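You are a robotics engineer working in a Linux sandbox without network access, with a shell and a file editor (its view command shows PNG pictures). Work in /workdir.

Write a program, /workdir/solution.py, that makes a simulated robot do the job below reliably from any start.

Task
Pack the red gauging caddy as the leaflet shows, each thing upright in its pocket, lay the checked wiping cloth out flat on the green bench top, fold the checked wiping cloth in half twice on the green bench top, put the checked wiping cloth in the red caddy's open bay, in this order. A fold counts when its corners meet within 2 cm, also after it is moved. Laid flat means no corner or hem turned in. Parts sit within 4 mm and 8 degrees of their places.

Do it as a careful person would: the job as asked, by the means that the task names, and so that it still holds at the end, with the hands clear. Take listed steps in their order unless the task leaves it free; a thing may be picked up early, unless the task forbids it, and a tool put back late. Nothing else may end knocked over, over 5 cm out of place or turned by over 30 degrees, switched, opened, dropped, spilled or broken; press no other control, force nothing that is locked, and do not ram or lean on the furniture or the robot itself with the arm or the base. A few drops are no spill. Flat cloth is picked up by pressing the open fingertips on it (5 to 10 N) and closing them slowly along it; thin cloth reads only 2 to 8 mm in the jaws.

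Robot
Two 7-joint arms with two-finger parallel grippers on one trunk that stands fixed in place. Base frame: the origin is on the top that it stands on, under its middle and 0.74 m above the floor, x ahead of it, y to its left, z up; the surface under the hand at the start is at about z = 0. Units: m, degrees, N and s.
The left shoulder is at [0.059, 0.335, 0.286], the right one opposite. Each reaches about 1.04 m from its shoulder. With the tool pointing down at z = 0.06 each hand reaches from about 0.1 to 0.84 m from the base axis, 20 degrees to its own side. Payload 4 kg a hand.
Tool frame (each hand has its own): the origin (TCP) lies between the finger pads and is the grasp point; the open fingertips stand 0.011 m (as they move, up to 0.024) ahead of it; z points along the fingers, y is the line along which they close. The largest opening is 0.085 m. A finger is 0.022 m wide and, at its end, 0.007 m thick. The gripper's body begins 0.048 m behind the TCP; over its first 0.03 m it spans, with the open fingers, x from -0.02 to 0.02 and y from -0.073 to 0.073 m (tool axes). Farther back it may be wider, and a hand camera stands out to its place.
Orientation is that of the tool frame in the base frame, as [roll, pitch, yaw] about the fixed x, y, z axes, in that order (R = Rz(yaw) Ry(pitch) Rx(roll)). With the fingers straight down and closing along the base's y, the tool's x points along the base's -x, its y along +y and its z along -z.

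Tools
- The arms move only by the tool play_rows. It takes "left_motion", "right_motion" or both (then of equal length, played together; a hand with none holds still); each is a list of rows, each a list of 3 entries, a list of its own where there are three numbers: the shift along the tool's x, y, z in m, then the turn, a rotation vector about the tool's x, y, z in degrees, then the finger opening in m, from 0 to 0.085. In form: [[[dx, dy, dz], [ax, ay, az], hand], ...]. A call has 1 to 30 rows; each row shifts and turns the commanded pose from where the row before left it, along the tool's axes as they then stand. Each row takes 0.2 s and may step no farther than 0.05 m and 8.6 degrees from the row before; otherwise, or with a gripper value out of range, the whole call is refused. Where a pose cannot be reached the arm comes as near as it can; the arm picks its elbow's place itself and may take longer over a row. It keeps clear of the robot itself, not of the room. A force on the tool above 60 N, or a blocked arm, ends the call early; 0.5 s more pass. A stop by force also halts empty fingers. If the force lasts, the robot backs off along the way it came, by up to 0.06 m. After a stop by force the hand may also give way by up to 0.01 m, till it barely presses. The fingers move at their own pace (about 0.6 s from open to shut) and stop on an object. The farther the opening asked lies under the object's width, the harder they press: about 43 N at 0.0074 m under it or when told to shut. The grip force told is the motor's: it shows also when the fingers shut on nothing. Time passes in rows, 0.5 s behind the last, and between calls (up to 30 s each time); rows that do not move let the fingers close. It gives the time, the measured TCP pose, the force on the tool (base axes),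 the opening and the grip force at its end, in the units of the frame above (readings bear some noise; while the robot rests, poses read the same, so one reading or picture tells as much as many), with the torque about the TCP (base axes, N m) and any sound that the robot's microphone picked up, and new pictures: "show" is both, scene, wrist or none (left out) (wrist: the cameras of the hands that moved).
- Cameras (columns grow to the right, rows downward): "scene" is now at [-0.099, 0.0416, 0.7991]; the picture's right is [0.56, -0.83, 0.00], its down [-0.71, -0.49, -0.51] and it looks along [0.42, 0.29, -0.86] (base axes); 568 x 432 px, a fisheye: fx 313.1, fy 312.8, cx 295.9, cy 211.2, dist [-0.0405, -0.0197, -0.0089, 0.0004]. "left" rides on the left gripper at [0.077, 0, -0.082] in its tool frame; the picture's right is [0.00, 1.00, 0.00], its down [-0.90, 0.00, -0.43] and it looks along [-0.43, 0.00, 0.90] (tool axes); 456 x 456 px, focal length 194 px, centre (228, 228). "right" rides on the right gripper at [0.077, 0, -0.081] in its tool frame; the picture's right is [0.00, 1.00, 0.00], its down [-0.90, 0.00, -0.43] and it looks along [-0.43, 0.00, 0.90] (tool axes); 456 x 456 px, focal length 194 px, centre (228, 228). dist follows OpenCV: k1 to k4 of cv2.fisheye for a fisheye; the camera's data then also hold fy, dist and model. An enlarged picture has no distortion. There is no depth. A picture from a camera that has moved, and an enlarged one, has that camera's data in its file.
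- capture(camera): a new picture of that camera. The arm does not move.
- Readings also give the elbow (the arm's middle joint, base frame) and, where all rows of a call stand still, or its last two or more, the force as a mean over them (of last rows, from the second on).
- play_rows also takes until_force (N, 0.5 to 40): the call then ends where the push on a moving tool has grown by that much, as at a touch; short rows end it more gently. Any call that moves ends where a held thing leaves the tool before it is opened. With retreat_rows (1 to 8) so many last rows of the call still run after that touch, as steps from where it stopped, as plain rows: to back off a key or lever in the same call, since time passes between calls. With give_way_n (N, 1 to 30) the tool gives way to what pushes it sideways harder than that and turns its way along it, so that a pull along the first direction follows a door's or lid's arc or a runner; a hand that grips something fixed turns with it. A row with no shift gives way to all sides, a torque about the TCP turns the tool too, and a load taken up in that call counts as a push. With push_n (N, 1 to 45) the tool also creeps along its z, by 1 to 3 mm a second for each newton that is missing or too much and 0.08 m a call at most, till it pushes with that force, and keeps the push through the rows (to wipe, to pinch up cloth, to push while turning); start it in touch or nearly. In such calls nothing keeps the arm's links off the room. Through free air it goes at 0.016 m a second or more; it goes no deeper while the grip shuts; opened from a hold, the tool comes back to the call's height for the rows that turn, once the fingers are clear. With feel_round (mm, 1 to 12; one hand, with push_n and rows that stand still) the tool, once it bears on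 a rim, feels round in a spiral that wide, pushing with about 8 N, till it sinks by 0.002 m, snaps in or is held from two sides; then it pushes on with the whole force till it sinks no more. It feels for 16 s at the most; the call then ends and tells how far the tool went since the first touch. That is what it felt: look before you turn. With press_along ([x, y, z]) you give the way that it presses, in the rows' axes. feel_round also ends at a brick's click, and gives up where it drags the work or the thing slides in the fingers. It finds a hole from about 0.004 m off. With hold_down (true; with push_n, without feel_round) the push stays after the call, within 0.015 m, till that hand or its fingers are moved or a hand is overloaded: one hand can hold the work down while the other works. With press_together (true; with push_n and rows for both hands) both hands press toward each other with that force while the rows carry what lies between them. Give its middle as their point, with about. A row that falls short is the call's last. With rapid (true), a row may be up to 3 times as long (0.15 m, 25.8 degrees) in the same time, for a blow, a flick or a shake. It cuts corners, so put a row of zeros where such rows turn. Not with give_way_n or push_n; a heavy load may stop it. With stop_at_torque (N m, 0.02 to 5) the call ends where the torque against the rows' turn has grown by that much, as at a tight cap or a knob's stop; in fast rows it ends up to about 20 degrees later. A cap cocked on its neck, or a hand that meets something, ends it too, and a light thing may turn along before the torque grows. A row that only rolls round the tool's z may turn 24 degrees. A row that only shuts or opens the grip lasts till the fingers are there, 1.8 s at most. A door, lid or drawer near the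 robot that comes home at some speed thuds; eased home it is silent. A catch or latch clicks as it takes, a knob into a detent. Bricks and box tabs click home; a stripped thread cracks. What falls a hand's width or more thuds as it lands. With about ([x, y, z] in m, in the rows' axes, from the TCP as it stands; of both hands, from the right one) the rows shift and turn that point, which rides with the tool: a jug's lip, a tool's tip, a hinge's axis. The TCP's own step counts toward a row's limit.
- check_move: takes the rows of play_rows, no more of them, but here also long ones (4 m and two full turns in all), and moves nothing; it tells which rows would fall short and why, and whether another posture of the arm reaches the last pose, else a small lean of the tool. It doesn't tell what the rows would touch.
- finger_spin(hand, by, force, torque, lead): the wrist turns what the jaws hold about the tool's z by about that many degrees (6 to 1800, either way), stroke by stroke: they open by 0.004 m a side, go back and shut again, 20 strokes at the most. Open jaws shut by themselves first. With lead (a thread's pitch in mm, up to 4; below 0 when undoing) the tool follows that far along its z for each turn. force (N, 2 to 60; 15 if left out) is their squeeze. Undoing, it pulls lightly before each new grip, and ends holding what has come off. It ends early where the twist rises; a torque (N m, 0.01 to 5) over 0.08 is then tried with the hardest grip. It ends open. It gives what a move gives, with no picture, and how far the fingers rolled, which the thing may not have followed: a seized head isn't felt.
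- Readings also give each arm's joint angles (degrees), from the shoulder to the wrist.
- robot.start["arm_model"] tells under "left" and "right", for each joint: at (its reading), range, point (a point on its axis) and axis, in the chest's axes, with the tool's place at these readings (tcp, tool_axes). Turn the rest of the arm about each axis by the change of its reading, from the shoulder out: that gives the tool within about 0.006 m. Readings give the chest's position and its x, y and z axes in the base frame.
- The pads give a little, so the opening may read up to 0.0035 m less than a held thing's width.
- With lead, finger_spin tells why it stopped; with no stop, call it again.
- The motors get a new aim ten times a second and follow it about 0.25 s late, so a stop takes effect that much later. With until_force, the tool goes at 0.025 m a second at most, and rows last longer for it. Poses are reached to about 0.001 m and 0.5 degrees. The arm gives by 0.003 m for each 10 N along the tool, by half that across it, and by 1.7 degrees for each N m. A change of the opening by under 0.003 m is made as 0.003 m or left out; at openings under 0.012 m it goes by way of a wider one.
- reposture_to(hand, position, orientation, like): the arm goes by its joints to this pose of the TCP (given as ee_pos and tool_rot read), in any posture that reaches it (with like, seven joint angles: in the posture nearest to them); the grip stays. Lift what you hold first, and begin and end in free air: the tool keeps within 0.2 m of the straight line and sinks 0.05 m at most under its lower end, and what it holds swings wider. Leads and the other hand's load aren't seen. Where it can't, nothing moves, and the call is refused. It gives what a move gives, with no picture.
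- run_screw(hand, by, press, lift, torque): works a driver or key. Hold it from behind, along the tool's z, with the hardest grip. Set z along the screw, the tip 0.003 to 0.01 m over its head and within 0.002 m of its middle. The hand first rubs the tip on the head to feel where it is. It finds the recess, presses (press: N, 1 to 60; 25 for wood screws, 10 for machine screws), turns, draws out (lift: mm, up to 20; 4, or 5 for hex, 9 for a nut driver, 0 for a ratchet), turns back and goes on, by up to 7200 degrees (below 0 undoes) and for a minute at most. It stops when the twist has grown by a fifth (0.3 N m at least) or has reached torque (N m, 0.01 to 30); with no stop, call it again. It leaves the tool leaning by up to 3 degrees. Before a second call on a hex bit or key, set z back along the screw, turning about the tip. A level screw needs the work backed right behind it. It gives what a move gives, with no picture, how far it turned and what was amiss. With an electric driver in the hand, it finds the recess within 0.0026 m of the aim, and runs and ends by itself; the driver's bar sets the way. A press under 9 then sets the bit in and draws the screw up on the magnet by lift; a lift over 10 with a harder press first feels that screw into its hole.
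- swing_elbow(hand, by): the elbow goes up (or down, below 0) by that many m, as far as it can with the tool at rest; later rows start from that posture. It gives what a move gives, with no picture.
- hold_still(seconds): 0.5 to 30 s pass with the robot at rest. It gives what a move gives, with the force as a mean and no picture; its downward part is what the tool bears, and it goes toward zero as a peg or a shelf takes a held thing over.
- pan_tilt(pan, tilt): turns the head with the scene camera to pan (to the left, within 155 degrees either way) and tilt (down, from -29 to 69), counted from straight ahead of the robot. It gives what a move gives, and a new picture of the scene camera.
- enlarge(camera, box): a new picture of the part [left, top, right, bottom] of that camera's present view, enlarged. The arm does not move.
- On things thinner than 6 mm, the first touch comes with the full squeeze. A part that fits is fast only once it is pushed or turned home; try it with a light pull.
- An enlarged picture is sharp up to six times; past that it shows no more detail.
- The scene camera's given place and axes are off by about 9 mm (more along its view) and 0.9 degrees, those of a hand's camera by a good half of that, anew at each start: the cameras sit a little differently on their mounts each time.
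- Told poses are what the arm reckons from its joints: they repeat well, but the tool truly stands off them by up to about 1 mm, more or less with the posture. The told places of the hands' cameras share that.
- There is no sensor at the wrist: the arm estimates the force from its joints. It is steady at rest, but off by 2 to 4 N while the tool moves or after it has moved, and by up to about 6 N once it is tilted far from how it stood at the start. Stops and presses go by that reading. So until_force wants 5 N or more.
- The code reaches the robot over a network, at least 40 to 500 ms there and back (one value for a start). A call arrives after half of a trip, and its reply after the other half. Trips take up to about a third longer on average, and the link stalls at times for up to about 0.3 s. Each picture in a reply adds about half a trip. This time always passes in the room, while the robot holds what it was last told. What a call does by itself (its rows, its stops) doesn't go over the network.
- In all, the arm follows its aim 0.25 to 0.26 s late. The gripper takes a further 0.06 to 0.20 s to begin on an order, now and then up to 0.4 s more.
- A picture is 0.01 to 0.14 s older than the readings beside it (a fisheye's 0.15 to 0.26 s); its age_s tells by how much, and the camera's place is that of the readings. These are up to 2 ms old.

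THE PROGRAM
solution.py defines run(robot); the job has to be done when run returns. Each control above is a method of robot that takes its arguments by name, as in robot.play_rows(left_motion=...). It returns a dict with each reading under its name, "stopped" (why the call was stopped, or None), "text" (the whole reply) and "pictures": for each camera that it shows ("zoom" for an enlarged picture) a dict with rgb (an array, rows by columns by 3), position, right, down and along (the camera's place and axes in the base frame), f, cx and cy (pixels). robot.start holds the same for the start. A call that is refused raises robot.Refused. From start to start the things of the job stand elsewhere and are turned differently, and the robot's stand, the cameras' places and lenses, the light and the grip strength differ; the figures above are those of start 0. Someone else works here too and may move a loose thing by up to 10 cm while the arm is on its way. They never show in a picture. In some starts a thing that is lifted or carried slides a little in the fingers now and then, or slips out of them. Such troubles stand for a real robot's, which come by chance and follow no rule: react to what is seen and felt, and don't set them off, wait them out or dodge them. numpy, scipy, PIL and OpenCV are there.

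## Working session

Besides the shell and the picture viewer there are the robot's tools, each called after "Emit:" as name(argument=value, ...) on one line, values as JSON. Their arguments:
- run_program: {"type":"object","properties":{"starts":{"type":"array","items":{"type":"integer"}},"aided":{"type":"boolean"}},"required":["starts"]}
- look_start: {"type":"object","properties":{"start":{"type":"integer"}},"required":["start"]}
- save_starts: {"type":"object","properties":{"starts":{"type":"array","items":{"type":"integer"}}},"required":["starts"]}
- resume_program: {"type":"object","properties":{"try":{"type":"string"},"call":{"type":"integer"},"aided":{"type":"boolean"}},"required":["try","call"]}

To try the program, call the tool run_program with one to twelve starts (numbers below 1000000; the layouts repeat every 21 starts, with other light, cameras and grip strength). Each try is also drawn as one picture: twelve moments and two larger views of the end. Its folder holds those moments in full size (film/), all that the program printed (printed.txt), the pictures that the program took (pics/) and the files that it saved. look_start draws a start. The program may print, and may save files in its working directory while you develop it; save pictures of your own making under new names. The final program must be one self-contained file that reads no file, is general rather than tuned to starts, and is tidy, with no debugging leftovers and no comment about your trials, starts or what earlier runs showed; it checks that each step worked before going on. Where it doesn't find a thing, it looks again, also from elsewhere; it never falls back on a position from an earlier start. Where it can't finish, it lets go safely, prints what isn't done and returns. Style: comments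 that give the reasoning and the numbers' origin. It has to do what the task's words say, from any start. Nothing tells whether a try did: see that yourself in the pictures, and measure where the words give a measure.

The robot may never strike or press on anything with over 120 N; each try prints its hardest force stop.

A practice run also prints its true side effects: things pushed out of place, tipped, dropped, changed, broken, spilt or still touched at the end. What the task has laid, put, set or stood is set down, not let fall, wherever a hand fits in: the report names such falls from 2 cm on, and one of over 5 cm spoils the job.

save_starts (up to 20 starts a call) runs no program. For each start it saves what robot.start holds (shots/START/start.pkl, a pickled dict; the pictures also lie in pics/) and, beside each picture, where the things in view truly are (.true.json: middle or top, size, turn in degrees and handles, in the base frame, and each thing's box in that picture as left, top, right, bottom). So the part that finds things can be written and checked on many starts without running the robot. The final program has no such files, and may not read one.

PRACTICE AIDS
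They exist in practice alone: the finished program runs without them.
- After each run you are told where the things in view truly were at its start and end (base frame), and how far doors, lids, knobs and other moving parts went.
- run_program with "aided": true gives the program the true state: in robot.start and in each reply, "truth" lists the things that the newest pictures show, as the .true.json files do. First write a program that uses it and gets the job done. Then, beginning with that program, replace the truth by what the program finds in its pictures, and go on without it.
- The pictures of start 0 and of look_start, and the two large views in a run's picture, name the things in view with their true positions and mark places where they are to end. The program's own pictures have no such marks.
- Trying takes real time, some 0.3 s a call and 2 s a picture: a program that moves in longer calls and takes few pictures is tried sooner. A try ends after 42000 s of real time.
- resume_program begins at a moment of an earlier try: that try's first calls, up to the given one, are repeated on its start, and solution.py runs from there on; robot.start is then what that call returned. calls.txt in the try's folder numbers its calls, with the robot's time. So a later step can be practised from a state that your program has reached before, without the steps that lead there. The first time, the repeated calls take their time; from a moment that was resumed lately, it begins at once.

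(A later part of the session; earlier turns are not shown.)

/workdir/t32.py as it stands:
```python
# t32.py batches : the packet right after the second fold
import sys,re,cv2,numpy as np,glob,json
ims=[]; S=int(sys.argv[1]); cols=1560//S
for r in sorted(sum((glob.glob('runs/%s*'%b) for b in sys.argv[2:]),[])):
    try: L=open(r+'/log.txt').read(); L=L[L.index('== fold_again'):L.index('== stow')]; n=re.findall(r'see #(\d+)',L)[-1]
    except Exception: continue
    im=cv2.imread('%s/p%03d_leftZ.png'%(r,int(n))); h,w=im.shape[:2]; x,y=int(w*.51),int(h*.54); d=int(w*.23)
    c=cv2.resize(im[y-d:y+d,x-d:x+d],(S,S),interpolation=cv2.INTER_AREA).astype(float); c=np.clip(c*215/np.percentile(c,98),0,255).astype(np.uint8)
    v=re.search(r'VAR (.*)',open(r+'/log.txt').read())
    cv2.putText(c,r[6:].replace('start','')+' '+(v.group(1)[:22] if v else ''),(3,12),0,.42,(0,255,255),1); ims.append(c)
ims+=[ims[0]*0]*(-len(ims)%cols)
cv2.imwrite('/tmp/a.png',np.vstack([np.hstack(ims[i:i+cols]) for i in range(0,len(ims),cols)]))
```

```bash
cd /workdir; cat src/p0.py src/p1.py
```

```text
"""Pack the gauging caddy, then spread, fold and stow the wiping cloth.

Lengths are in metres and angles in degrees, in the robot's base frame unless
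said otherwise. Every place is found in the pictures; only the sizes of the
things and of the robot are built in.
"""
import itertools
from dataclasses import dataclass

import cv2
import numpy as np
from scipy import ndimage
from scipy.optimize import least_squares
from scipy.spatial.transform import Rotation


class GiveUp(Exception):
    """A step has failed and cannot be put right."""


# ---------------------------------------------------------------- geometry

UP = np.array([0.0, 0.0, 1.0])
NO_LEAN = np.zeros(3)
HANDS = ("left", "right")
OTHER = {"left": "right", "right": "left"}
SHOULDER = {"left": np.array([0.059, 0.335, 0.286]),
            "right": np.array([0.059, -0.335, 0.286])}
# From the arm model: the wrist lies 0.31 behind the TCP, and the elbow's range
# keeps it 0.245 to 0.729 from the shoulder. Both ends are given a margin.
WRIST_TO_TCP = 0.31
WRIST_RANGE = (0.258, 0.703)
OPEN = 0.085


def length(v):
    return float(np.linalg.norm(v))


def unit(v):
    return np.asarray(v, float) / length(v)


def flat(v):
    """The point or vector, or several, with the height taken away."""
    return np.asarray(v, float)[..., :2] @ np.eye(2, 3)


def bearing(v):
    return float(np.degrees(np.arctan2(v[1], v[0])))


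def towards(angle):
    """The level unit vector with that bearing."""
    return np.array([np.cos(np.radians(angle)), np.sin(np.radians(angle)), 0.0 * angle])


def wrap(angle):
    return (angle + 180) % 360 - 180


def left_of(v):
    return np.array([-v[1], v[0], 0.0])


def yawed(angle):
    """The rotation matrix about the upright axis."""
    return np.array([towards(angle), towards(angle + 90), UP]).T


def tilted(lean):
    """The rotation that tips the upright axis along `lean`, by its length."""
    return Rotation.from_rotvec(left_of(lean), degrees=True).as_matrix()


def attitude(heading, lean=NO_LEAN):
    """The tool's rotation: fingers down, its camera on the side away from
    `heading`, and then its body tipped along the level vector `lean`."""
    return tilted(lean) @ yawed(heading) @ np.diag([-1.0, 1.0, -1.0])


def heading_and_lean(rot):
    """The inverse of attitude()."""
    body = -rot[:, 2]
    spread = length(body[:2])
    lean = flat(body) / max(spread, 1e-9) * np.degrees(np.arctan2(spread, body[2]))
    return bearing(-(tilted(-lean) @ rot)[:, 0]), lean


def wrist_turn(hand, point, heading):
    """How far the last joint stands from its stop, 0 to 360. It cannot pass
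    the heading that points straight away from the arm's own base."""
    return (heading - bearing(point - SHOULDER[hand])) % 360


def wrist_distance(hand, point, rot):
    return length(point - rot[:, 2] * WRIST_TO_TCP - SHOULDER[hand])


def in_reach(hand, point, rot):
    return WRIST_RANGE[0] <= wrist_distance(hand, point, rot) <= WRIST_RANGE[1]


def lean_to_reach(hand, point):
    """The least lean, to or from the arm's base, that brings a TCP in reach."""
    outward = unit(flat(point - SHOULDER[hand]))
    for angle in sorted(range(-60, 45), key=abs):
        rot = attitude(0, outward * angle)
        if in_reach(hand, point, rot):
            return outward * angle
    return NO_LEAN


def fingertip(opening):
    """How far the fingertips stand ahead of the TCP. They swing on links of
    0.057, from 0.011 when open to 0.024 when shut."""
    return 0.024 - 0.057 * (0.995 - np.sqrt(1 - (opening / 0.114 - 0.1) ** 2))


@dataclass
class Place:
    """Where something stands: its foot's middle and its turn."""
    at: np.ndarray
    yaw: float = 0.0

    def world(self, points):
        return np.asarray(points) @ yawed(self.yaw).T + self.at

    def local(self, points):
        return (np.asarray(points) - self.at) @ yawed(self.yaw)

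    def moved(self, change):
        """This place shifted by change[:2] and turned by change[2], if given."""
        return Place(self.at + flat(change), self.yaw + sum(change[2:]))


# ---------------------------------------------------------------- pictures

class Picture:
    """A picture with its camera's place, corrected by the mount's error: a
    shift and a rotation vector (radians) in the axes of `carrier`."""

    def __init__(self, data, carrier, error):
        self.data = data
        self.rgb = data["rgb"].astype(np.float32)
        self.clipped = (self.rgb.min(-1) > 249).mean()
        self.carrier = carrier
        self.correct(error)

    def correct(self, error):
        data = self.data
        twist = Rotation.from_rotvec(self.carrier @ error[3:]).as_matrix()
        self.eye = np.array(data["position"]) + self.carrier @ error[:3]
        self.axes = np.array([data["right"], data["down"], data["along"]]) @ twist.T

    def pixel(self, points):
        """Column and row of points; whole numbers are the pixels' middles."""
        data = self.data
        seen = (points - self.eye) @ self.axes.T
        if data.get("model") == "fisheye":
            radius = np.maximum(np.hypot(seen[..., 0], seen[..., 1]), 1e-9)
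            angle = np.arctan2(radius, seen[..., 2])
            bend = 1 + sum(k * angle ** (2 * i + 2) for i, k in enumerate(data["dist"]))
            # Beyond 1.1 rad the lens formula folds back into the picture.
            scale = np.where(angle < 1.1, angle * bend / radius, 1e6)
        else:
            scale = 1 / np.maximum(seen[..., 2], 1e-6)
        focal = [data["f"], data.get("fy", data["f"])]
        return seen[..., :2] * scale[..., None] * focal + [data["cx"] - 0.5, data["cy"] - 0.5]

    def on_level(self, pixels, height):
        """Where the rays of pixels meet a level (for pictures without distortion)."""
        data = self.data
        slope = (pixels + 0.5 - [data["cx"], data["cy"]]) / data["f"]
        rays = slope @ self.axes[:2] + self.axes[2]
        return self.eye + rays * ((height - self.eye[2]) / rays[..., 2])[..., None]


def tones(rgb):
    """Lightness, warmth and greenness, as logarithms: exposure and colour cast
    then only add a constant to each."""
    red, green, blue = np.moveaxis(np.log(rgb + 4), -1, 0)
    return np.stack([green, (red - blue) / 2, green - (red + blue) / 2], -1)


BENCH_WARM, BENCH_GREEN = -0.03, 0.14  # the bench top's tones next to white paper


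class TopView:
    """A picture redrawn on a level plane, as a map with square cells. Taller
    things appear as the shadows that a lamp at the camera would cast."""

    def __init__(self, picture, centre, half, cell, height=0.0):
        self.eye, self.cell, self.height = picture.eye, cell, height
        self.origin = flat(centre) - [half, half, -height]
        size = int(2 * half / cell) + 1
        self.grid = self.points(np.dstack(np.meshgrid(np.arange(size), np.arange(size))))
        source = picture.pixel(self.grid).astype(np.float32)
        limit = np.array(picture.rgb.shape[1::-1]) - 1
        self.seen = ((source >= 0) & (source <= limit)).all(-1)
        self.rgb = cv2.remap(picture.rgb, np.clip(source, -9, 9999), None, cv2.INTER_LINEAR)
        # The bench top serves as the grey card for exposure and colour cast.
        raw = tones(cv2.GaussianBlur(self.rgb, (0, 0), 0.8))
        sample = tones(cv2.blur(picture.rgb, (5, 5))[::4, ::4]).reshape(-1, 3)
        bench = ((sample[:, 0] > 4.0) & (abs(sample[:, 1] - BENCH_WARM) < 0.14)
                 & (abs(sample[:, 2] - 0.16) < 0.08))
        card = np.median(sample[bench], 0) if bench.sum() > 50 else [4.9, BENCH_WARM, BENCH_GREEN]
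        self.light, self.warm, self.green = np.moveaxis(raw - card + [0, BENCH_WARM, BENCH_GREEN], -1, 0)

    def points(self, cells):
        cells = np.asarray(cells, float)
        return self.origin + self.cell * np.concatenate([cells, cells[..., :1] * 0], -1)

    def cells(self, points):
        """The cells that hide, or are hidden by, points at any height."""
        rays = points - self.eye
        stretch = (self.height - self.eye[2]) / np.minimum(rays[..., 2:], -1e-3)
        return (self.eye + rays * stretch - self.origin)[..., :2] / self.cell

    def read(self, layer, points, outside=0.0):
        cells = self.cells(points)
        return ndimage.map_coordinates(np.asarray(layer, np.float32), [cells[..., 1], cells[..., 0]],
                                       order=1, cval=outside)

    def coloured(self, hue, span, strength):
        """Cells whose hue (0 orange, 90 green, 180 blue) is that, and strong enough."""
        off = wrap(np.degrees(np.arctan2(self.green, self.warm)) - hue)
        return self.seen & (abs(off) < span) & (np.hypot(self.green, self.warm) > strength)

    def bench(self):
        return (self.seen & (abs(self.green - BENCH_GREEN) < 0.075) & (abs(self.warm - BENCH_WARM) < 0.1)
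                & (self.light > -0.9))

    def disc(self, diameter):
        size = 2 * max(1, round(diameter / self.cell / 2)) + 1
        return cv2.getStructuringElement(cv2.MORPH_ELLIPSE, (size, size))

    def opened(self, mask, diameter):
        """The mask without its parts narrower than that."""
        return cv2.morphologyEx(mask.astype(np.uint8), cv2.MORPH_OPEN, self.disc(diameter)) > 0

    def closed(self, mask, diameter):
        """The mask with its gaps narrower than that filled."""
        return cv2.morphologyEx(mask.astype(np.uint8), cv2.MORPH_CLOSE, self.disc(diameter)) > 0

    def grown(self, mask, diameter):
        return cv2.dilate(mask.astype(np.uint8), self.disc(diameter)) > 0

    def silhouette(self, points):
        """The mask of the cells that a convex body covers."""
        mask = np.zeros(self.seen.shape, np.uint8)
        corners = np.clip(hull(self.cells(points)), -30000, 30000)
        return cv2.fillConvexPoly(mask, np.round(corners).astype(np.int32), 1) > 0

    def blobs(self, mask, least_area):
        """The outlines of a mask's connected parts, as cells, largest first."""
        found, _ = cv2.findContours(mask.astype(np.uint8), cv2.RETR_EXTERNAL, cv2.CHAIN_APPROX_SIMPLE)
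        found = [c[:, 0].astype(np.float32) for c in found
                 if cv2.contourArea(c) * self.cell ** 2 > least_area]
        return sorted(found, key=cv2.contourArea, reverse=True)


def hull(cells):
    return cv2.convexHull(np.asarray(cells, np.float32))[:, 0]


def overlap(one, other):
    """The shared area of two convex outlines over the area that either covers."""
    shared, _ = cv2.intersectConvexConvex(one, other)
    return shared / max(cv2.contourArea(one) + cv2.contourArea(other) - shared, 1e-9)


COMPASS = np.array([towards(a)[:2] for a in range(0, 360, 10)]).T


def fit_outline(view, blob, points, start, turns, tolerance):
    """Shift (and turn) a convex body until its silhouette reaches as far as the
    blob in every direction. Directions that are off by more than the tolerance
    count little, so a part may be hidden. Gives the place and the overlap."""
    reach = (blob @ COMPASS).max(0) + 0.5

    def outline(change):
        return view.cells(start.moved(change).world(points))

    def misfit(change):
        return ((outline(change) @ COMPASS).max(0) - reach) * view.cell

    steps = np.array([0.0002, 0.0002, 0.2][:2 + turns])
    change = np.zeros(len(steps))
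    for softness in (8, 4, 2, 1, 1, 1):
        error = misfit(change)
        slopes = np.array([misfit(change + step) - error for step in np.diag(steps)]).T
        weight = 1 / np.hypot(1, error / (tolerance * softness))
        change = change - steps * np.linalg.lstsq(slopes * weight[:, None], error * weight, rcond=1e-3)[0]
    return start.moved(change), overlap(hull(outline(change)), hull(blob))


def climb(score, place, step, least):
    """The nearest best place, by steps that halve whenever none of them helps."""
    best = score(place)
    while step >= least:
        tries = [place.moved(np.multiply(way, [step, step, step * 400]))
                 for way in itertools.product((-1, 0, 1), repeat=3) if any(way)]
        scores = [score(other) for other in tries]
        if max(scores) > best:
            best, place = max(scores), tries[int(np.argmax(scores))]
        else:
            step /= 2
    return place, best


def fit_marks(view, marks, starts):
    """The place where a thing's marks (pairs of a mask and of points that should
    lie in it) fit best, and the share that do. Blurred masks draw it near first."""
    fits = [(place, 0.0) for place in starts]
    for blur, keep in ((0.015, 6), (0.007, 3), (0.003, 1)):
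        layers = [(cv2.GaussianBlur(mask.astype(np.float32), (0, 0), blur / view.cell), points)
                  for mask, points in marks]

        def score(place):
            return np.mean([view.read(layer, place.world(points)).mean() for layer, points in layers])

        places = sorted((place for place, _ in fits), key=score, reverse=True)[:keep]
        fits = [climb(score, place, blur, blur / 4) for place in places]
    return fits[0] if fits else (None, 0.0)


# ---------------------------------------------------------------- moving and looking

# The robot stops with these words also when cloth that clung to an open finger drops off.
LEFT_THE_TOOL = "left the tool"


def turning(begin, change, count):
    """The tool's rotation before each of `count` even steps of its heading and
    lean, and each step as a rotation vector in the tool's own axes."""
    rots = np.array([attitude(state[0], state[1:]) for state in np.linspace(begin, begin + change, count + 1)])
    return rots[:-1], Rotation.from_matrix(np.swapaxes(rots[:-1], 1, 2) @ rots[1:]).as_rotvec(degrees=True)


class Rig:
    """The robot, driven by poses in the base frame. A way is a list of stations:
    the TCP's place, the tool's rotation and the opening (None: as before)."""

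    def __init__(self, robot):
        self.robot = robot
        self.last = robot.start
        self.asked = {hand: OPEN for hand in HANDS}
        self.mount = {camera: np.zeros(6) for camera in HANDS + ("scene",)}
        self.metered = set()

    def pose(self, hand):
        rot = Rotation.from_euler("xyz", self.last[hand + "_tool_rot"], degrees=True)
        return np.array(self.last[hand + "_ee_pos"]), rot.as_matrix()

    def is_at(self, hand, point, within):
        return length(self.pose(hand)[0] - point) < within

    def is_turned(self, hand, rot):
        return Rotation.from_matrix(self.pose(hand)[1].T @ rot).magnitude() < np.radians(4)

    def width(self, hand):
        return self.last[hand + "_grip_width"]

    def rows(self, ways, step, turn):
        """Rows for one or both hands along their ways, in step with each other.
        The tool turns the way round that keeps the last joint off its stop."""
        rows = {hand: [] for hand in ways}
        now = {hand: (*self.pose(hand), self.asked[hand]) for hand in ways}
        for stations in zip(*ways.values()):
            legs, count = {}, 1
            for hand, (goal, rot, opening) in zip(ways, stations):
                point, before, was = now[hand]
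                now[hand] = (goal, before if rot is None else rot, was if opening is None else opening)
                (heading, lean), (new_heading, new_lean) = map(heading_and_lean, (before, now[hand][1]))
                swing = (wrist_turn(hand, goal, new_heading) - wrist_turn(hand, point, heading)
                         + wrap(bearing(goal - SHOULDER[hand]) - bearing(point - SHOULDER[hand])))
                legs[hand] = (goal - point, np.array([heading, *lean]), np.array([swing, *(new_lean - lean)]))
                # Turning and leaning add up unevenly, so the fastest quarter counts.
                angle = 4.12 * np.linalg.norm(turning(*legs[hand][1:], 4)[1], axis=1).max()
                count = max(count, int(np.ceil(max(length(goal - point) / step, angle / turn))))
            for hand, (shift, begin, change) in legs.items():
                rows[hand] += [[(rot.T @ shift / count).tolist(), twist.tolist(), float(now[hand][2])]
                               for rot, twist in zip(*turning(begin, change, count))]
        return rows

    def play(self, rows, **options):
        """Play rows, 30 to a call. Gives the reason for an early stop, or None."""
        for first in range(0, len(next(iter(rows.values()))), 30):
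            part = {hand + "_motion": rows[hand][first:first + 30] for hand in rows}
            self.last = self.robot.play_rows(**part, **options)
            for hand in rows:
                self.asked[hand] = part[hand + "_motion"][-1][2]
            if self.last["stopped"]:
                return self.last["stopped"]
        return None

    def move(self, hand, way, step=0.045, turn=8.3, **options):
        """A row may step 0.05 and turn 8.6 degrees; the defaults stay just under."""
        return self.play(self.rows({hand: way}, step, turn), **options)

    def jaws(self, hand, openings, **options):
        """Stand still and go through these openings, one to a row."""
        return self.play({hand: [[[0, 0, 0], [0, 0, 0], float(w)] for w in openings]}, **options)

    def rise(self, hand, height, opening=None):
        """Go straight up to that height, unless the TCP is higher already."""
        point = self.pose(hand)[0]
        way = [(flat(point) + UP * max(height, point[2]), None, opening)]
        if LEFT_THE_TOOL in (self.move(hand, way) or ""):
            self.move(hand, way)

    def joints(self, hand):
        return np.array(self.last[hand + "_joint angles"])

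    def is_twisted(self, hand):
        """Rows let the elbow drift to one side, until a joint meets its stop."""
        return abs(self.joints(hand)[2]) > 40

    def pose_at(self, hand, joints):
        """The tool's pose at these joint angles, by the arm's model."""
        model = self.robot.start["arm_model"][hand]
        point, rot = np.array(model["tcp"]), np.array(model["tool_axes"]).T
        for axis, on, at, angle in list(zip(model["axis"], model["point"], model["at"], joints))[::-1]:
            turn = Rotation.from_rotvec(unit(axis) * (angle - at), degrees=True).as_matrix()
            point, rot = on + turn @ (point - on), turn @ rot
        return point + self.robot.start["chest position"], rot

    def untwist(self, hand, point, rot):
        """Go by the joints to a pose in free air, with the elbow straight over the
        line from shoulder to wrist. The two arms count their turns opposite ways.
        Where the robot refuses so wide a swing, it is made in parts."""
        sign = 1 if hand == "right" else -1
        swing = bearing(point - rot[:, 2] * WRIST_TO_TCP - SHOULDER[hand])
        roll = wrist_turn(hand, point, heading_and_lean(rot)[0]) - 180
        like = np.array([sign * swing, 20, 0, 70, 0, 90 - length(heading_and_lean(rot)[1]) * 0.7, sign * roll])
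        for parts in (1, 3, 5):
            between = np.linspace(self.joints(hand), like, parts + 1)[1:]
            try:
                for joints, (at, turned) in zip(between, [self.pose_at(hand, q) for q in between[:-1]] + [(point, rot)]):
                    self.last = self.robot.reposture_to(
                        hand=hand, position=at.tolist(), like=joints.tolist(),
                        orientation=Rotation.from_matrix(turned).as_euler("xyz", degrees=True).tolist())
                return
            except self.robot.Refused:
                continue

    def can_follow(self, hand, way):
        rows = self.rows({hand: way}, 1.0, 60)[hand]
        try:
            reply = self.robot.check_move(**{hand + "_motion": rows})
        except self.robot.Refused:
            return False
        return not reply.get(hand + " hand would fall short")

    def picture(self, camera, data):
        axes = np.array([data["right"], data["down"], data["along"]]).T
        return Picture(data, axes if camera == "scene" else self.pose(camera)[1], self.mount[camera])

    def look(self, camera):
        return self.picture(camera, self.robot.capture(camera=camera)["pictures"][camera])

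    def enlarge(self, camera, wide, middle, half):
        size = np.array(wide.rgb.shape[1::-1])
        half = int(np.clip(half, 40, size.min() // 2))
        x, y = np.clip(middle, half, size - half).astype(int).tolist()
        reply = self.robot.enlarge(camera=camera, box=[x - half, y - half, x + half, y + half])
        return self.picture(camera, reply["pictures"]["zoom"])

    def meter(self, camera, wide):
        """A camera's enlargements keep the exposure of their first three. In strong
        light these show the brightest patch, or the bench would later clip to white."""
        self.metered.add(camera)
        brightness = cv2.blur(wide.rgb[..., 1], (81, 81))
        for _ in range(3 * (brightness.max() > 170)):
            self.enlarge(camera, wide, np.unravel_index(brightness.argmax(), brightness.shape)[::-1], 40)

    def look_closely(self, camera, wide, points):
        """An enlarged picture of the part of `wide` that shows these points. The
        exposure flickers by a tenth, so a much clipped one is taken again."""
        if camera not in self.metered:
            self.meter(camera, wide)
        pixels, pictures = wide.pixel(points), []
        while len(pictures) < 4 and all(picture.clipped > 0.15 for picture in pictures):
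            pictures.append(self.enlarge(camera, wide, (pixels.min(0) + pixels.max(0)) / 2,
                                         np.ptp(pixels, axis=0).max() / 2 + 6))
        return min(pictures, key=lambda picture: picture.clipped)
```

```bash
cd /workdir; cat src/p4.py src/p5.py src/p9.py
```

```text
# ---------------------------------------------------------------- seeing the cloth

# The cloth is a square with eight checks to a side. Of two opposite hems one runs
# along the outer edge of a blue stripe, whose middle lies STRIPE from it.
SIDE, CHECK, STRIPE = 0.316, 0.0395, 0.0065
CORNERS = np.array([[1, 1, 0], [-1, 1, 0], [-1, -1, 0], [1, -1, 0]])
# Its outline when flat, folded once and folded twice.
SHEET, STRIP, PACKET = (SIDE, SIDE), (SIDE, 0.163), (0.163, 0.163)


def mirrored(vectors, along):
    """Level vectors mirrored about a direction."""
    normal = left_of(along)
    return vectors - 2 * np.multiply.outer(vectors @ normal, normal)


def match_checks(view, guess, points, sides, face=1):
    """Where a part of the cloth lies, by its checks, and how well they agree (up to 1).
    The points count from a corner or a hem's middle; face is -1 for the back."""
    wave = np.cos(2 * np.pi * (points[:, :2] + sides * STRIPE) / CHECK).sum(1)

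    def score(place):
        warm = view.read(view.warm, place.world(points * [1, face, 1]))
        return -np.corrcoef(wave, warm)[0, 1] if warm.std() > 0 else 0.0

    # A wider search could lock on to the next check.
    shifts = np.arange(-0.012, 0.013, 0.006)
    starts = [guess.moved(change) for change in itertools.product(shifts, shifts, (-6, 0, 6))]
    return climb(score, max(starts, key=score), 0.003, 0.0003)


@dataclass
class Flap:
    """A corner that is turned in: where its tip lies and where it belongs, and at
    both places the directions of its longer and its shorter hem."""
    tip: np.ndarray
    hems: np.ndarray
    home: np.ndarray
    home_hems: np.ndarray
    outward: np.ndarray  # square to its crease
    large: bool          # whether it takes in most of a hem and is too wide to wipe open

    @property
    def reach(self):
        return length(self.home - self.tip)


class ClothView(TopView):
    """A view of the cloth from above. Its outline is traced only where it borders
    on the bench top: the floor and the leaflet are too like it in colour."""

    def __init__(self, picture, centre, room, half=0.3, cell=0.001):
        super().__init__(picture, centre, half, cell, height=0.003)
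        self.bench_top = room.bench
        box = block(CADDY_SIZE) + 0.003 * np.sign(block(CADDY_SIZE))
        hidden = self.silhouette(room.caddy.world(box)) | self.grown(self.silhouette(room.leaflet.world(LEAFLET)), 0.02)
        for side in (-1, 1):
            finger = block((0.03, 0.036, 0.05)) + [0, side * 0.056, -0.035] - CAMERA_AT
            hidden |= self.silhouette(self.eye + finger @ picture.carrier.T)
        # Where a bright picture clips the bench's green, its red is still under the cloth's.
        # So it is on the thin rims of the blue checks, whose blue clips first.
        red, green, blue = np.moveaxis(cv2.GaussianBlur(self.rgb, (0, 0), 1.0), -1, 0)
        lit = self.seen & (self.warm < 0.15) & (self.light > -1.3)
        self.top = lit & np.where(green > 249, red < 248, (self.green > 0.065) & (blue < 250))
        self.top &= (green <= 249) | self.opened(self.top, 0.006)
        plain = lit & ~self.top & ~hidden
        plain &= self.grid @ room.bench.v < room.bench.edge - 0.003
        self.blue = -self.warm
        self.mask = np.zeros_like(plain)
        # The cloth is the patch with stripes, which make its blueness vary.
        for blob in self.blobs(self.opened(self.closed(plain, 0.003), 0.008), 0.004):
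            inside = cv2.fillPoly(np.zeros(plain.shape, np.uint8), [blob.astype(np.int32)], 1) > 0
            if self.blue[inside].std() > 0.04:
                self.mask = ndimage.binary_fill_holes(self.closed(plain & self.grown(inside, 0.008), 0.014))
                break
        self.area = self.mask.sum() * cell ** 2
        self.outline = flat(self.grid[self.mask & self.grown(self.top & ~self.mask, 2 * cell)])
        self.middle = flat(self.grid[self.mask].mean(0)) if self.area else None

    def bench_edge(self):
        """Where the green ends toward the free edge, in this view, or None."""
        bench, steps = self.bench_top, np.arange(-0.03, 0.03, self.cell)
        middle = self.grid.mean((0, 1)) @ bench.u
        lines = np.array([bench.at(middle + u, bench.edge) + np.outer(steps, bench.v)
                          for u in np.arange(-0.2, 0.2, 0.005)])
        green = self.read(self.top, lines)
        clean = (self.read(self.seen, lines).min(1) > 0.5) & (green[:, :8].min(1) > 0.5) & (green[:, -8:].max(1) < 0.5)
        return bench.edge + steps[0] + np.median(green[clean].sum(1) - 0.5) * self.cell if clean.sum() > 10 else None

    def beyond(self, place, size):
        """How far each point of the outline lies outside a rectangle."""
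        return (abs(place.local(self.outline))[:, :2] - np.array(size) / 2).max(1)

    def rectangle(self, size, yaws):
        """The rectangle that holds the whole outline and has most of it on its sides."""
        def score(place):
            out = self.beyond(place, size)
            return np.mean(1 / (1 + (out / 0.003) ** 2) - np.clip(out - 0.003, 0, 0.03) * 100)

        starts = []
        for yaw in yaws:
            local = (self.outline @ yawed(yaw))[:, :2]
            ends = np.array([local.min(0) + np.array(size) / 2, local.max(0) - np.array(size) / 2])
            starts += [Place(yawed(yaw) @ [x, y, 0], yaw) for x in ends[:, 0] for y in ends[:, 1]]
        return climb(score, max(starts, key=score), 0.004, 0.0005)[0]

    def sheet(self):
        """Where the cloth would lie if it were flat. Wrinkles draw it together, so
        the square is centred on it where it nearly spans the square."""
        place = self.rectangle(SHEET, self.bench_top.yaw + np.arange(-25, 65, 3))
        low, high = np.percentile(place.local(self.outline), (0.3, 99.7), axis=0)
        return Place(place.world(np.where(high - low > SIDE - 0.04, (low + high) / 2, 0)), place.yaw)

    def shortfalls(self, place, size):
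        """How far the cloth stays from each corner of a rectangle, less what the
        corner juts over the bench's edge."""
        cloth, corners = flat(self.grid[self.mask]), place.world(CORNERS * [*size, 0] / 2)
        jutting = np.maximum(corners @ self.bench_top.v - self.bench_top.edge + 0.003, 0)
        return np.array([np.linalg.norm(cloth - corner, axis=1).min() for corner in corners]) - jutting

    def fills(self, place, size):
        """Whether the cloth has this rectangle's shape, to within the 0.02 that a fold allows."""
        return self.shortfalls(place, size).max() < 0.022 and np.percentile(self.beyond(place, size), 98) < 0.012

    def turned_in(self, sheet, side):
        """The sheet's outward direction nearest to `side`, and three points on the
        cloth's edge there, each with what the cloth lacks of its full width."""
        outward = towards(sheet.yaw + 90 * round((bearing(side) - sheet.yaw) / 90))
        out, along, _ = Place(sheet.at, bearing(outward)).local(self.grid[self.mask]).T
        edges = {station: out[abs(along - station) < 0.012].max(initial=0) for station in (-0.11, 0, 0.11)}
        return outward, [(sheet.at + left_of(outward) * station + outward * edge, SIDE - edge + out.min())
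                         for station, edge in edges.items()]

    def blue_sides(self, sheet):
        """For the sheet's x and y, 1 if the hem on the plus side is the blue one, else -1."""
        local, sides = sheet.local(self.outline), []
        depths = 0.002 + np.arange(20) * CHECK / 20
        for axis in np.eye(3)[:2]:
            on_hem = abs(local @ axis) > SIDE / 2 - 0.015
            inward = -np.outer(np.sign(local[on_hem] @ axis), depths)
            blue = self.read(self.blue, sheet.world(local[on_hem, None] + inward[..., None] * axis))
            sides.append(1 if (blue * np.sin(2 * np.pi * inward / CHECK)).sum() < 0 else -1)
        return np.array(sides)

    def flaps(self, sheet):
        """The corners that are turned in. Each lies mirrored about the crease that
        cuts it off the sheet's square, and its own checks then tell exactly where."""
        sides, found = self.blue_sides(sheet), []
        ends = flat(cv2.approxPolyDP(hull(self.outline[:, :2] * 1000), 6, True)[:, 0]) / 1000
        edges = np.linspace(ends, np.roll(ends, 1, 0), 12)[1:-1]
        for corner in CORNERS[self.shortfalls(sheet, SHEET) > 0.022]:
            home = sheet.world(corner * SIDE / 2)
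            crease = edges[:, np.linalg.norm(edges - home, axis=2).min(0).argmin()]
            on, along = crease[0], unit(crease[-1] - crease[0])
            outward = left_of(along) * np.sign((home - on) @ left_of(along))
            hems = np.array(sorted(np.diag(-corner)[:2], key=lambda hem: abs(yawed(sheet.yaw) @ hem @ outward)))
            depth = (home - on) @ outward
            large = depth > max(0.075, 0.75 * SIDE * abs(yawed(sheet.yaw) @ hems[0] @ outward))
            # A small flap bulges, which keeps its tip 0.012 nearer to the crease.
            tip = Place(home - outward * (2 * depth - 0.012 * (not large)) + UP * 0.006,
                        bearing(mirrored(towards(sheet.yaw), along)))
            points = patch((0.004, 0.1), (0.004, 0.1), 0, 24) * -corner
            points = points[(Place(home, sheet.yaw).world(points) - on) @ outward > 0.015]
            if len(points) > 60:
                better, agreement = match_checks(self, tip, points, sides, -1)
                tip = better if agreement > 0.5 else tip
            found.append(Flap(flat(tip.at), (hems * [1, -1, 1]) @ yawed(tip.yaw).T,
                              home, hems @ yawed(sheet.yaw).T, outward, large))
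        return sorted(found, key=lambda flap: (not flap.large, -flap.reach))


# ---------------------------------------------------------------- laying the cloth flat

def fingers_at(point, rot, opening=0.0):
    """The TCP that puts the fingertips at a point, their lower edge at its height.
    They are 0.022 wide."""
    return point - rot[:, 2] * fingertip(opening) + UP * 0.011 * abs(rot[2, 0])


def heading_across(point, line, wish=180):
    """The left hand's heading with the jaws closing along a line; of the two,
    the one whose last joint stands nearer to `wish`."""
    return min((bearing(line) - 90, bearing(line) + 90), key=lambda h: abs(wrist_turn("left", point, h) - wish))


ONE_RIDGE = (0.0012, 0.0045)  # what the jaws read on one pinched-up layer


class Spreader(Worker):
    """Finds the cloth and lays it flat, with the left hand: the right one reaches
    only the cloth's nearest hem."""

    turned = None  # the large flap that was laid back last

    def spot_at(self, beyond, inside, height=0.0):
        """A point that far beyond the caddy and that far inside the bench's free edge."""
        bench = self.room.bench
        return bench.at(self.room.caddy.at @ bench.u + CADDY_SIZE[0] / 2 + beyond, bench.edge - inside, height)

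    def look_down(self, centre, turn=0):
        """A view from 0.4 above. The picture's short way lies along the bench, and
        its free part's middle is 0.043 beside the camera's aim."""
        rig, heading = self.rig, self.room.bench.yaw + 195 + turn
        turn = wrist_turn("left", centre, heading)
        self.travel("left", *self.viewpoint("left", centre + towards(heading) * 0.043, 0.4, turn), OPEN)
        return ClothView(rig.look_closely("left", rig.look("left"), centre + rings((0.24, 0))), centre, self.room)

    def see_cloth(self, centre):
        """A view with the cloth in its middle. Where it is not near the expected
        place, the hand turns, and then searches the bench's free side."""
        places = [centre, centre] + [self.spot_at(beyond, 0.2) for beyond in (0.2, 0.4, -0.45)]
        for centre, turn in zip(places, (0, -40, 0, 0, 0)):
            view = self.look_down(centre, turn)
            if view.area and length(view.middle - centre) > 0.05:
                view = self.look_down(view.middle)
            if len(view.outline) > 200:
                self.room.bench.note_edge(view.bench_edge())
                return view
        raise GiveUp("the cloth was not found")

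    def land(self, hand, point, rot, opening):
        """Set the open fingertips down on the cloth until they bear with 5 N."""
        if not self.travel(hand, fingers_at(flat(point) + UP * 0.05, rot, opening), rot, opening):
            raise GiveUp("the cloth is out of the %s hand's reach" % hand)
        self.rig.move(hand, [(fingers_at(flat(point) + UP * 0.009, rot, opening), rot, None)])
        self.rig.move(hand, [(fingers_at(flat(point) - UP * 0.006, rot, opening), rot, None)], until_force=5.0)

    def pinch(self, hand, point, rot, opening):
        """Press the fingertips on the cloth and shut them slowly; gives what they read."""
        self.land(hand, point, rot, opening)
        self.rig.jaws(hand, [opening, *np.arange(opening, 0.011, -0.009), 0], push_n=6,
                      press_along=(rot.T @ -UP).tolist())
        return self.rig.width(hand)

    def unpinch(self, hand):
        """Cloth clings to jaws that open by less than 0.035."""
        self.rig.jaws(hand, [0.04] * 3)
        self.rig.move(hand, [(self.rig.pose(hand)[0] + UP * 0.05, None, None)], step=0.015)

    def slide(self, point, line, legs, opening=OPEN):
        """Press both fingertips on the cloth, along a line, and take it through
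        legs of a place and a turn. It clings to the pads more than to the bench."""
        heading = heading_across(point, line, 180 - legs[-1][1] / 2)
        self.land("left", point, attitude(heading), opening)
        height = self.rig.pose("left")[0][2]
        self.rig.move("left", [(flat(place) + UP * height, attitude(heading + turn), None) for place, turn in legs],
                      step=0.01, turn=5, push_n=7)
        self.rig.rise("left", height + 0.055)

    def smooth(self, point, outward, opening, lean=0.0):
        """One fingertip pins the cloth while the other wipes outward as the jaws open;
        a lean puts the load on the first. The hand turns round if its camera needs room."""
        rig = self.rig
        heading = heading_across(point, outward, wrist_turn("left", point, heading_and_lean(rig.pose("left")[1])[0]))
        rots = np.array([attitude(heading + turn, -outward * lean) for turn in (0, 180)])
        gaps = self.room.clearance([point + outward * opening / 2 + UP * 0.02] * 2, rots, hand_balls(opening), low=True)
        rot = rots[np.minimum(gaps, 0.008).argmax()]
        self.land("left", point + outward * 0.006, rot, 0.012)
        level = rig.pose("left")[0][2] - fingertip(0.012)
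        way = [(flat(point) + outward * width / 2 + UP * (level + fingertip(width)), rot, width)
               for width in np.linspace(0.012, opening, 9)[1:]]
        rig.move("left", way + way[-1:], push_n=5)
        rig.rise("left", way[-1][0][2] + 0.04)

    def turn_back(self, flap, attempt):
        """Pinch a large flap up by its tip and lay it back where it belongs. So near
        the tip, with one finger just off its long hem, the layer under it stays."""
        rig = self.rig
        along, across, opening = ((0.012, 0.014, 0.032), (0.012, 0.012, 0.03), (0.014, 0.016, 0.036))[attempt % 3]
        (long, short), (home_long, home_short) = flap.hems, flap.home_hems
        point = flap.tip + long * along + short * across
        turn = wrap(bearing(home_long) - bearing(long))
        heading = heading_across(point, short, 180 - turn / 2)
        self.pinch("left", point, attitude(heading), opening)
        rig.move("left", [(point + UP * 0.06 + unit(flap.home - flap.tip) * 0.012 + long * 0.005, None, None)], step=0.02)
        if not ONE_RIDGE[0] < rig.width("left") < ONE_RIDGE[1]:
            rig.move("left", [(point + UP * 0.03, None, None)], step=0.02)
            return self.unpinch("left")
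        # A low arc, with the long hem a little slack, that ends 0.03 too far across
        # it: a taut or upright hem would stay turned in as a narrow strip.
        goal = flap.home + home_long * (along + 0.006) + home_short * (across + opening / 2 - 0.03)
        way = []
        for share in np.linspace(0.2, 1, 9):
            gone = (1 - np.cos(np.pi * share)) / 2
            height = 0.325 * length(flap.home - point) * abs(np.sin(np.pi * share)) ** 0.8 + 0.002 + 0.006 * gone
            rot = attitude(heading + turn * share)
            way.append((fingers_at(point + (goal - point) * gone + UP * height, rot), rot, None))
        rig.move("left", way, step=0.02)
        self.unpinch("left")
        self.smooth(goal + home_short * 0.04, -home_short, 0.07)

    def brush_out(self, flap, attempt):
        """Brush a small flap open with the shut fingers, which pass just over the flat
        cloth, from on the flap; or else lower, and from behind its tip."""
        outward = flap.outward
        start, height = flap.tip - outward * 0.015, 0.0055
        if attempt == 0:
            start, height = flap.tip + unit(flap.hems.sum(0)) * 0.02 + outward * max(0, flap.reach / 2 - 0.065), 0.008
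        rot = attitude(heading_across(start, outward))
        begin, end = (fingers_at(point + UP * height, rot) for point in (start, flap.tip + outward * (flap.reach + 0.012)))
        self.travel("left", begin + UP * 0.04, rot, 0.0)
        self.rig.move("left", [(begin, rot, None)])
        self.rig.move("left", [(end, rot, None), (end + UP * 0.04, rot, None)], step=0.015)

    def plough(self, outward, edge):
        """Wipe open a hem that is turned in, from its narrow end on. The strip is about
        as wide as what the cloth lacks, and the fingers come down just inside it."""
        for point, lack in sorted(edge, key=lambda station: station[1]):
            self.smooth(point - outward * (max(lack, 0.02) + 0.02), outward, OPEN, lean=2.5)

    def spread(self):
        """Open the turned-in corners, the largest first, at a spot with room all round.
        A large one drags the cloth by some 0.06 as it opens, so it starts farther off."""
        centre, yaw, pinched, brushed = self.spot_at(0.234, 0.19), self.room.bench.yaw + 22, 0, 0
        for attempt in range(14):
            view = self.see_cloth(centre)
            sheet = view.sheet()
            flaps, centre = view.flaps(sheet), sheet.at
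            large = any(flap.large for flap in flaps)
            outward, edge = view.turned_in(sheet, -self.turned.home_hems[1]) if self.turned else (None, [])
            # In its middle a flat cloth lacks up to 0.009, as it is not quite square.
            hem_in = any(lack > 0.013 for _, lack in edge[1:2])
            if not flaps and not hem_in:
                break
            spot = self.spot_at(0.234, 0.19) if large else self.spot_at(0.224, 0.23)
            # The fingers press along the diagonal without flaps.
            line = left_of(unit(flaps[0].home - sheet.at)) if flaps else outward
            if large and (attempt == 0 or length(sheet.at - spot) > 0.02 or abs(yaw - sheet.yaw) > 6):
                # The cloth lags in a turn. It ends with the crease's pointed end ahead,
                # which lays that corner low; a curled one would keep the hem turned in.
                turn = yaw - sheet.yaw + np.clip(0.4 * (yaw - sheet.yaw), -6, 6)
                ahead = yawed(yaw - sheet.yaw) @ flaps[0].home_hems[0]
                self.slide(sheet.at, line, [(spot - ahead * 0.04, turn), (spot, turn)])
                centre = spot
            elif length(sheet.at - spot) > 0.04:
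                self.slide(sheet.at, line, [(spot, 0)])
                centre = spot
            elif large:
                self.turn_back(flaps[0], pinched)
                pinched, self.turned = pinched + 1, flaps[0]
            elif hem_in:
                self.plough(outward, edge)
            else:
                self.brush_out(flaps[0], brushed)
                brushed += 1
        else:
            raise GiveUp("the cloth does not lie flat")
        if pinched:
            # The crease has left wrinkles at its pointed end; a short tow draws them out.
            pointed = self.turned.home + self.turned.home_hems[0] * SIDE
            corner = min(sheet.world(CORNERS * SIDE / 2), key=lambda corner: length(corner - pointed))
            outward = unit(corner - sheet.at)
            self.slide(corner - outward * 0.056, left_of(outward), [(corner - outward * 0.031, 0)], 0.04)
            view = self.see_cloth(sheet.at)
        return view


# ---------------------------------------------------------------- the job

class Job(Packer, Folder):
    """The task's steps in their order; each is checked before the next begins."""

    def __init__(self, rig):
        super().__init__(rig)
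        self.to_do = ["pack the caddy", "lay the cloth flat", "fold the cloth twice", "put the cloth in the bay"]

    def do(self):
        self.get_bearings()
        self.pack()
        self.to_do.pop(0)
        self.park("right")
        view = self.spread()
        self.to_do.pop(0)
        view, yaw = self.fold_again(*self.fold_once(view))
        self.to_do.pop(0)
        self.stow(view, yaw)
        if not self.is_stowed():
            raise GiveUp("the folded cloth does not lie flat in the bay")
        self.to_do.pop(0)

    def finish(self):
        """Set down whatever a hand still holds, and take both hands away."""
        rig = self.rig
        if self.held:
            thing, grip = self.held
            self.set_down(thing, grip, grip.on(thing))
        pinching = [hand for hand in HANDS if rig.asked[hand] == 0 and rig.width(hand) > 0.001]
        for hand in pinching:
            point = rig.pose(hand)[0]
            rig.move(hand, [(flat(point) + UP * min(point[2], 0.045), None, None)], step=0.02, until_force=6.0)
        for hand in pinching:
            self.unpinch(hand)
        if self.room and self.room.caddy:
            for hand in HANDS:
                self.park(hand)


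def run(robot):
    job = Job(Rig(robot))
    for part in (job.do, job.finish):
        try:
            part()
        except Exception as trouble:  # whatever it is, the hands must still let go
            print("Stopped: %s." % trouble)
    print("Not done: %s." % "; ".join(job.to_do) if job.to_do else "The job is done.")
```

```bash
cd /workdir; ls runs | tail -30; for s in 136 138 139; do grep -n -B3 -A3 NEAR runs/044_start$s/log.txt | cut -c1-220; echo; done; python t32.py 260 044
```

```text
036_start116
036_start117
036_start118
036_start119
036_start120
036_start121
036_start122
036_start123
036_start124
036_start125
036_start126
037_start125
038_start121
039_start121
040_start121
041_start121
042_start121
043_start121
044_start127
044_start128
044_start130
044_start131
044_start132
044_start133
044_start134
044_start135
044_start136
044_start137
044_start138
044_start139
17- 94.4   flaps ['reach 216 err -1.1,2.3', 'reach 169 err -4.2,-3.3']
18-102.3    #57 left  578.2,621.3,25.5 w 32.8 F [-0.4 -0.1  0.3] stopped in row 1 (left hand): the force on the tool changed by as much
19-105.2   pinch left 849,30,0 w 1.6
20:106.6    NEAR left leaflet 0
21:111.1    NEAR left leaflet -1
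22:113.0    NEAR left leaflet 4
23-124.2    #65 left  583.0,460.5,26.0 w 11.6 F [ 1.2 -1.2  2.1] stopped in row 1 (left hand): the force on the tool changed by as much
24-128.0   CL turned  788,133,2 588,168,1 684,-112,25 958,-33,1 open 0.82 top 0.028
25-132.8 see #70 area 0.81 mid 769,63,0 edge 276.5 byaw 46.0 edge err 0.6
--
55-214.0   CL both PAIRS 2-1 -6,-40 3-0 -7,-38 len 310 955,4,17 649,-49,8 650,-90,7 955,-35,22 open 0.13 top 0.17
56-214.0    SHORT2 right -0.1,-1.7,-7.5 [ 63.  58.  10.  53. -10.  27.   2.] None
57-222.1   CL both PAIRS 2-1 -5,-10 3-0 -2,-4 len 318 949,30,1 639,-32,1 636,-43,8 948,25,3 open 0.51 top 0.032
58:222.1    NEAR right caddy 10
59-224.5   CL both PAIRS 2-1 -6,-10 3-0 -3,-5 len 317 949,30,1 640,-33,1 636,-44,7 948,24,3 open 0.52 top 0.017
60-227.4   CL both PAIRS 2-1 -6,-10 3-0 -3,-5 len 317 949,30,1 640,-33,1 636,-44,7 948,24,3 open 0.52 top 0.017
61-231.9   CL both PAIRS 2-1 -6,-10 3-0 -2,-4 len 316 949,28,1 641,-34,1 637,-45,7 948,24,3 open 0.52 top 0.017

16- 79.6   flaps ['reach 213 err -1.4,-0.3', 'reach 171 err -2.4,-4.0']
17- 87.6    #53 left  577.6,626.8,26.0 w 31.5 F [-0.2 -0.9  1.2] stopped in row 1 (left hand): the force on the tool changed by as much
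18- 90.4   pinch left 851,35,0 w 1.5
19: 91.6    NEAR left leaflet -17
20: 96.6    NEAR left leaflet -18
21: 98.4    NEAR left leaflet -12
22:100.0    NEAR left leaflet 5
23-109.1    #61 left  591.6,469.5,26.0 w 11.8 F [ 0.6 -0.4  2.1] stopped in row 1 (left hand): the force on the tool changed by as much
24:109.1    NEAR left leaflet 2
25-112.7   CL turned  780,125,2 583,168,1 667,-134,1 970,-40,1 open 0.9 top 0.026
26-120.1 see #69 area 0.88 mid 765,49,0 edge 283.4 byaw 45.5 edge err 0.9
27-120.1   CL seen  780,125,2 583,168,1 667,-134,1 970,-40,1 open 0.9 top 0.026
--
56-195.7   CL both PAIRS 2-1 -7,-30 3-0 -5,-37 len 311 959,-3,19 653,-55,8 651,-86,7 960,-40,24 open 0.13 top 0.171
57-195.7    SHORT2 right 0.6,0.5,-4.2 [ 64.  58.  11.  52. -11.  27.   2.] None
58-202.1   CL both PAIRS 2-1 -7,-7 3-0 -0,-5 len 317 951,30,1 644,-36,1 639,-44,1 952,25,3 open 0.51 top 0.032
59:202.1    NEAR right caddy 9
60-203.8   CL both PAIRS 2-1 -6,-7 3-0 -1,-6 len 317 952,30,1 645,-37,1 640,-45,1 952,24,3 open 0.52 top 0.017
61-206.5   CL both PAIRS 2-1 -6,-7 3-0 -1,-6 len 317 952,30,1 645,-37,1 640,-45,1 952,24,3 open 0.52 top 0.017
62-210.9   CL both PAIRS 2-1 -6,-7 3-0 0,-6 len 316 951,29,1 645,-37,1 640,-45,1 952,23,3 open 0.52 top 0.017

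16- 71.5   flaps ['reach 214 err -1.2,-0.3', 'reach 171 err -1.8,-4.2']
17- 77.9    #53 left  578.7,626.2,26.0 w 31.7 F [0.  0.1 0.4] stopped in row 1 (left hand): the force on the tool changed by as much
18- 80.2   pinch left 853,33,0 w 2.3
19: 81.3    NEAR left leaflet -3
20: 85.3    NEAR left leaflet -3
21: 87.0    NEAR left leaflet 1
22- 97.2    #61 left  590.2,467.6,26.2 w 12.5 F [ 0.7 -0.4  1. ] stopped in row 1 (left hand): the force on the tool changed by as much
23-100.7   CL turned  781,124,2 585,172,1 669,-132,18 964,-45,1 open 0.89 top 0.025
24-107.5 see #69 area 0.88 mid 763,44,0 edge 288.9 byaw 45.0 edge err -0.1
--
54-168.6   CL both PAIRS 2-1 -1,-28 3-0 -12,-44 len 306 958,-15,16 651,-69,6 654,-97,6 952,-60,23 open 0.12 top 0.17
55-168.6    SHORT2 right 0.1,-1.9,-7.7 [ 64.  58.  12.  54. -12.  26.   1.] None
56-174.8   CL both PAIRS 2-1 0,-16 3-0 0,-4 len 316 948,23,1 636,-28,1 639,-43,13 948,19,3 open 0.5 top 0.034
57:174.8    NEAR right caddy 10
58-176.3   CL both PAIRS 2-1 0,-16 3-0 0,-4 len 316 948,23,1 636,-28,1 639,-43,12 948,19,3 open 0.52 top 0.018
59-179.8   CL both PAIRS 2-1 0,-16 3-0 0,-4 len 316 948,23,1 636,-28,1 639,-43,12 948,19,3 open 0.52 top 0.018
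60-184.0   CL both PAIRS 2-1 -4,-9 3-0 0,-4 len 316 947,22,1 636,-28,1 634,-37,12 948,18,3 open 0.52 top 0.016
```

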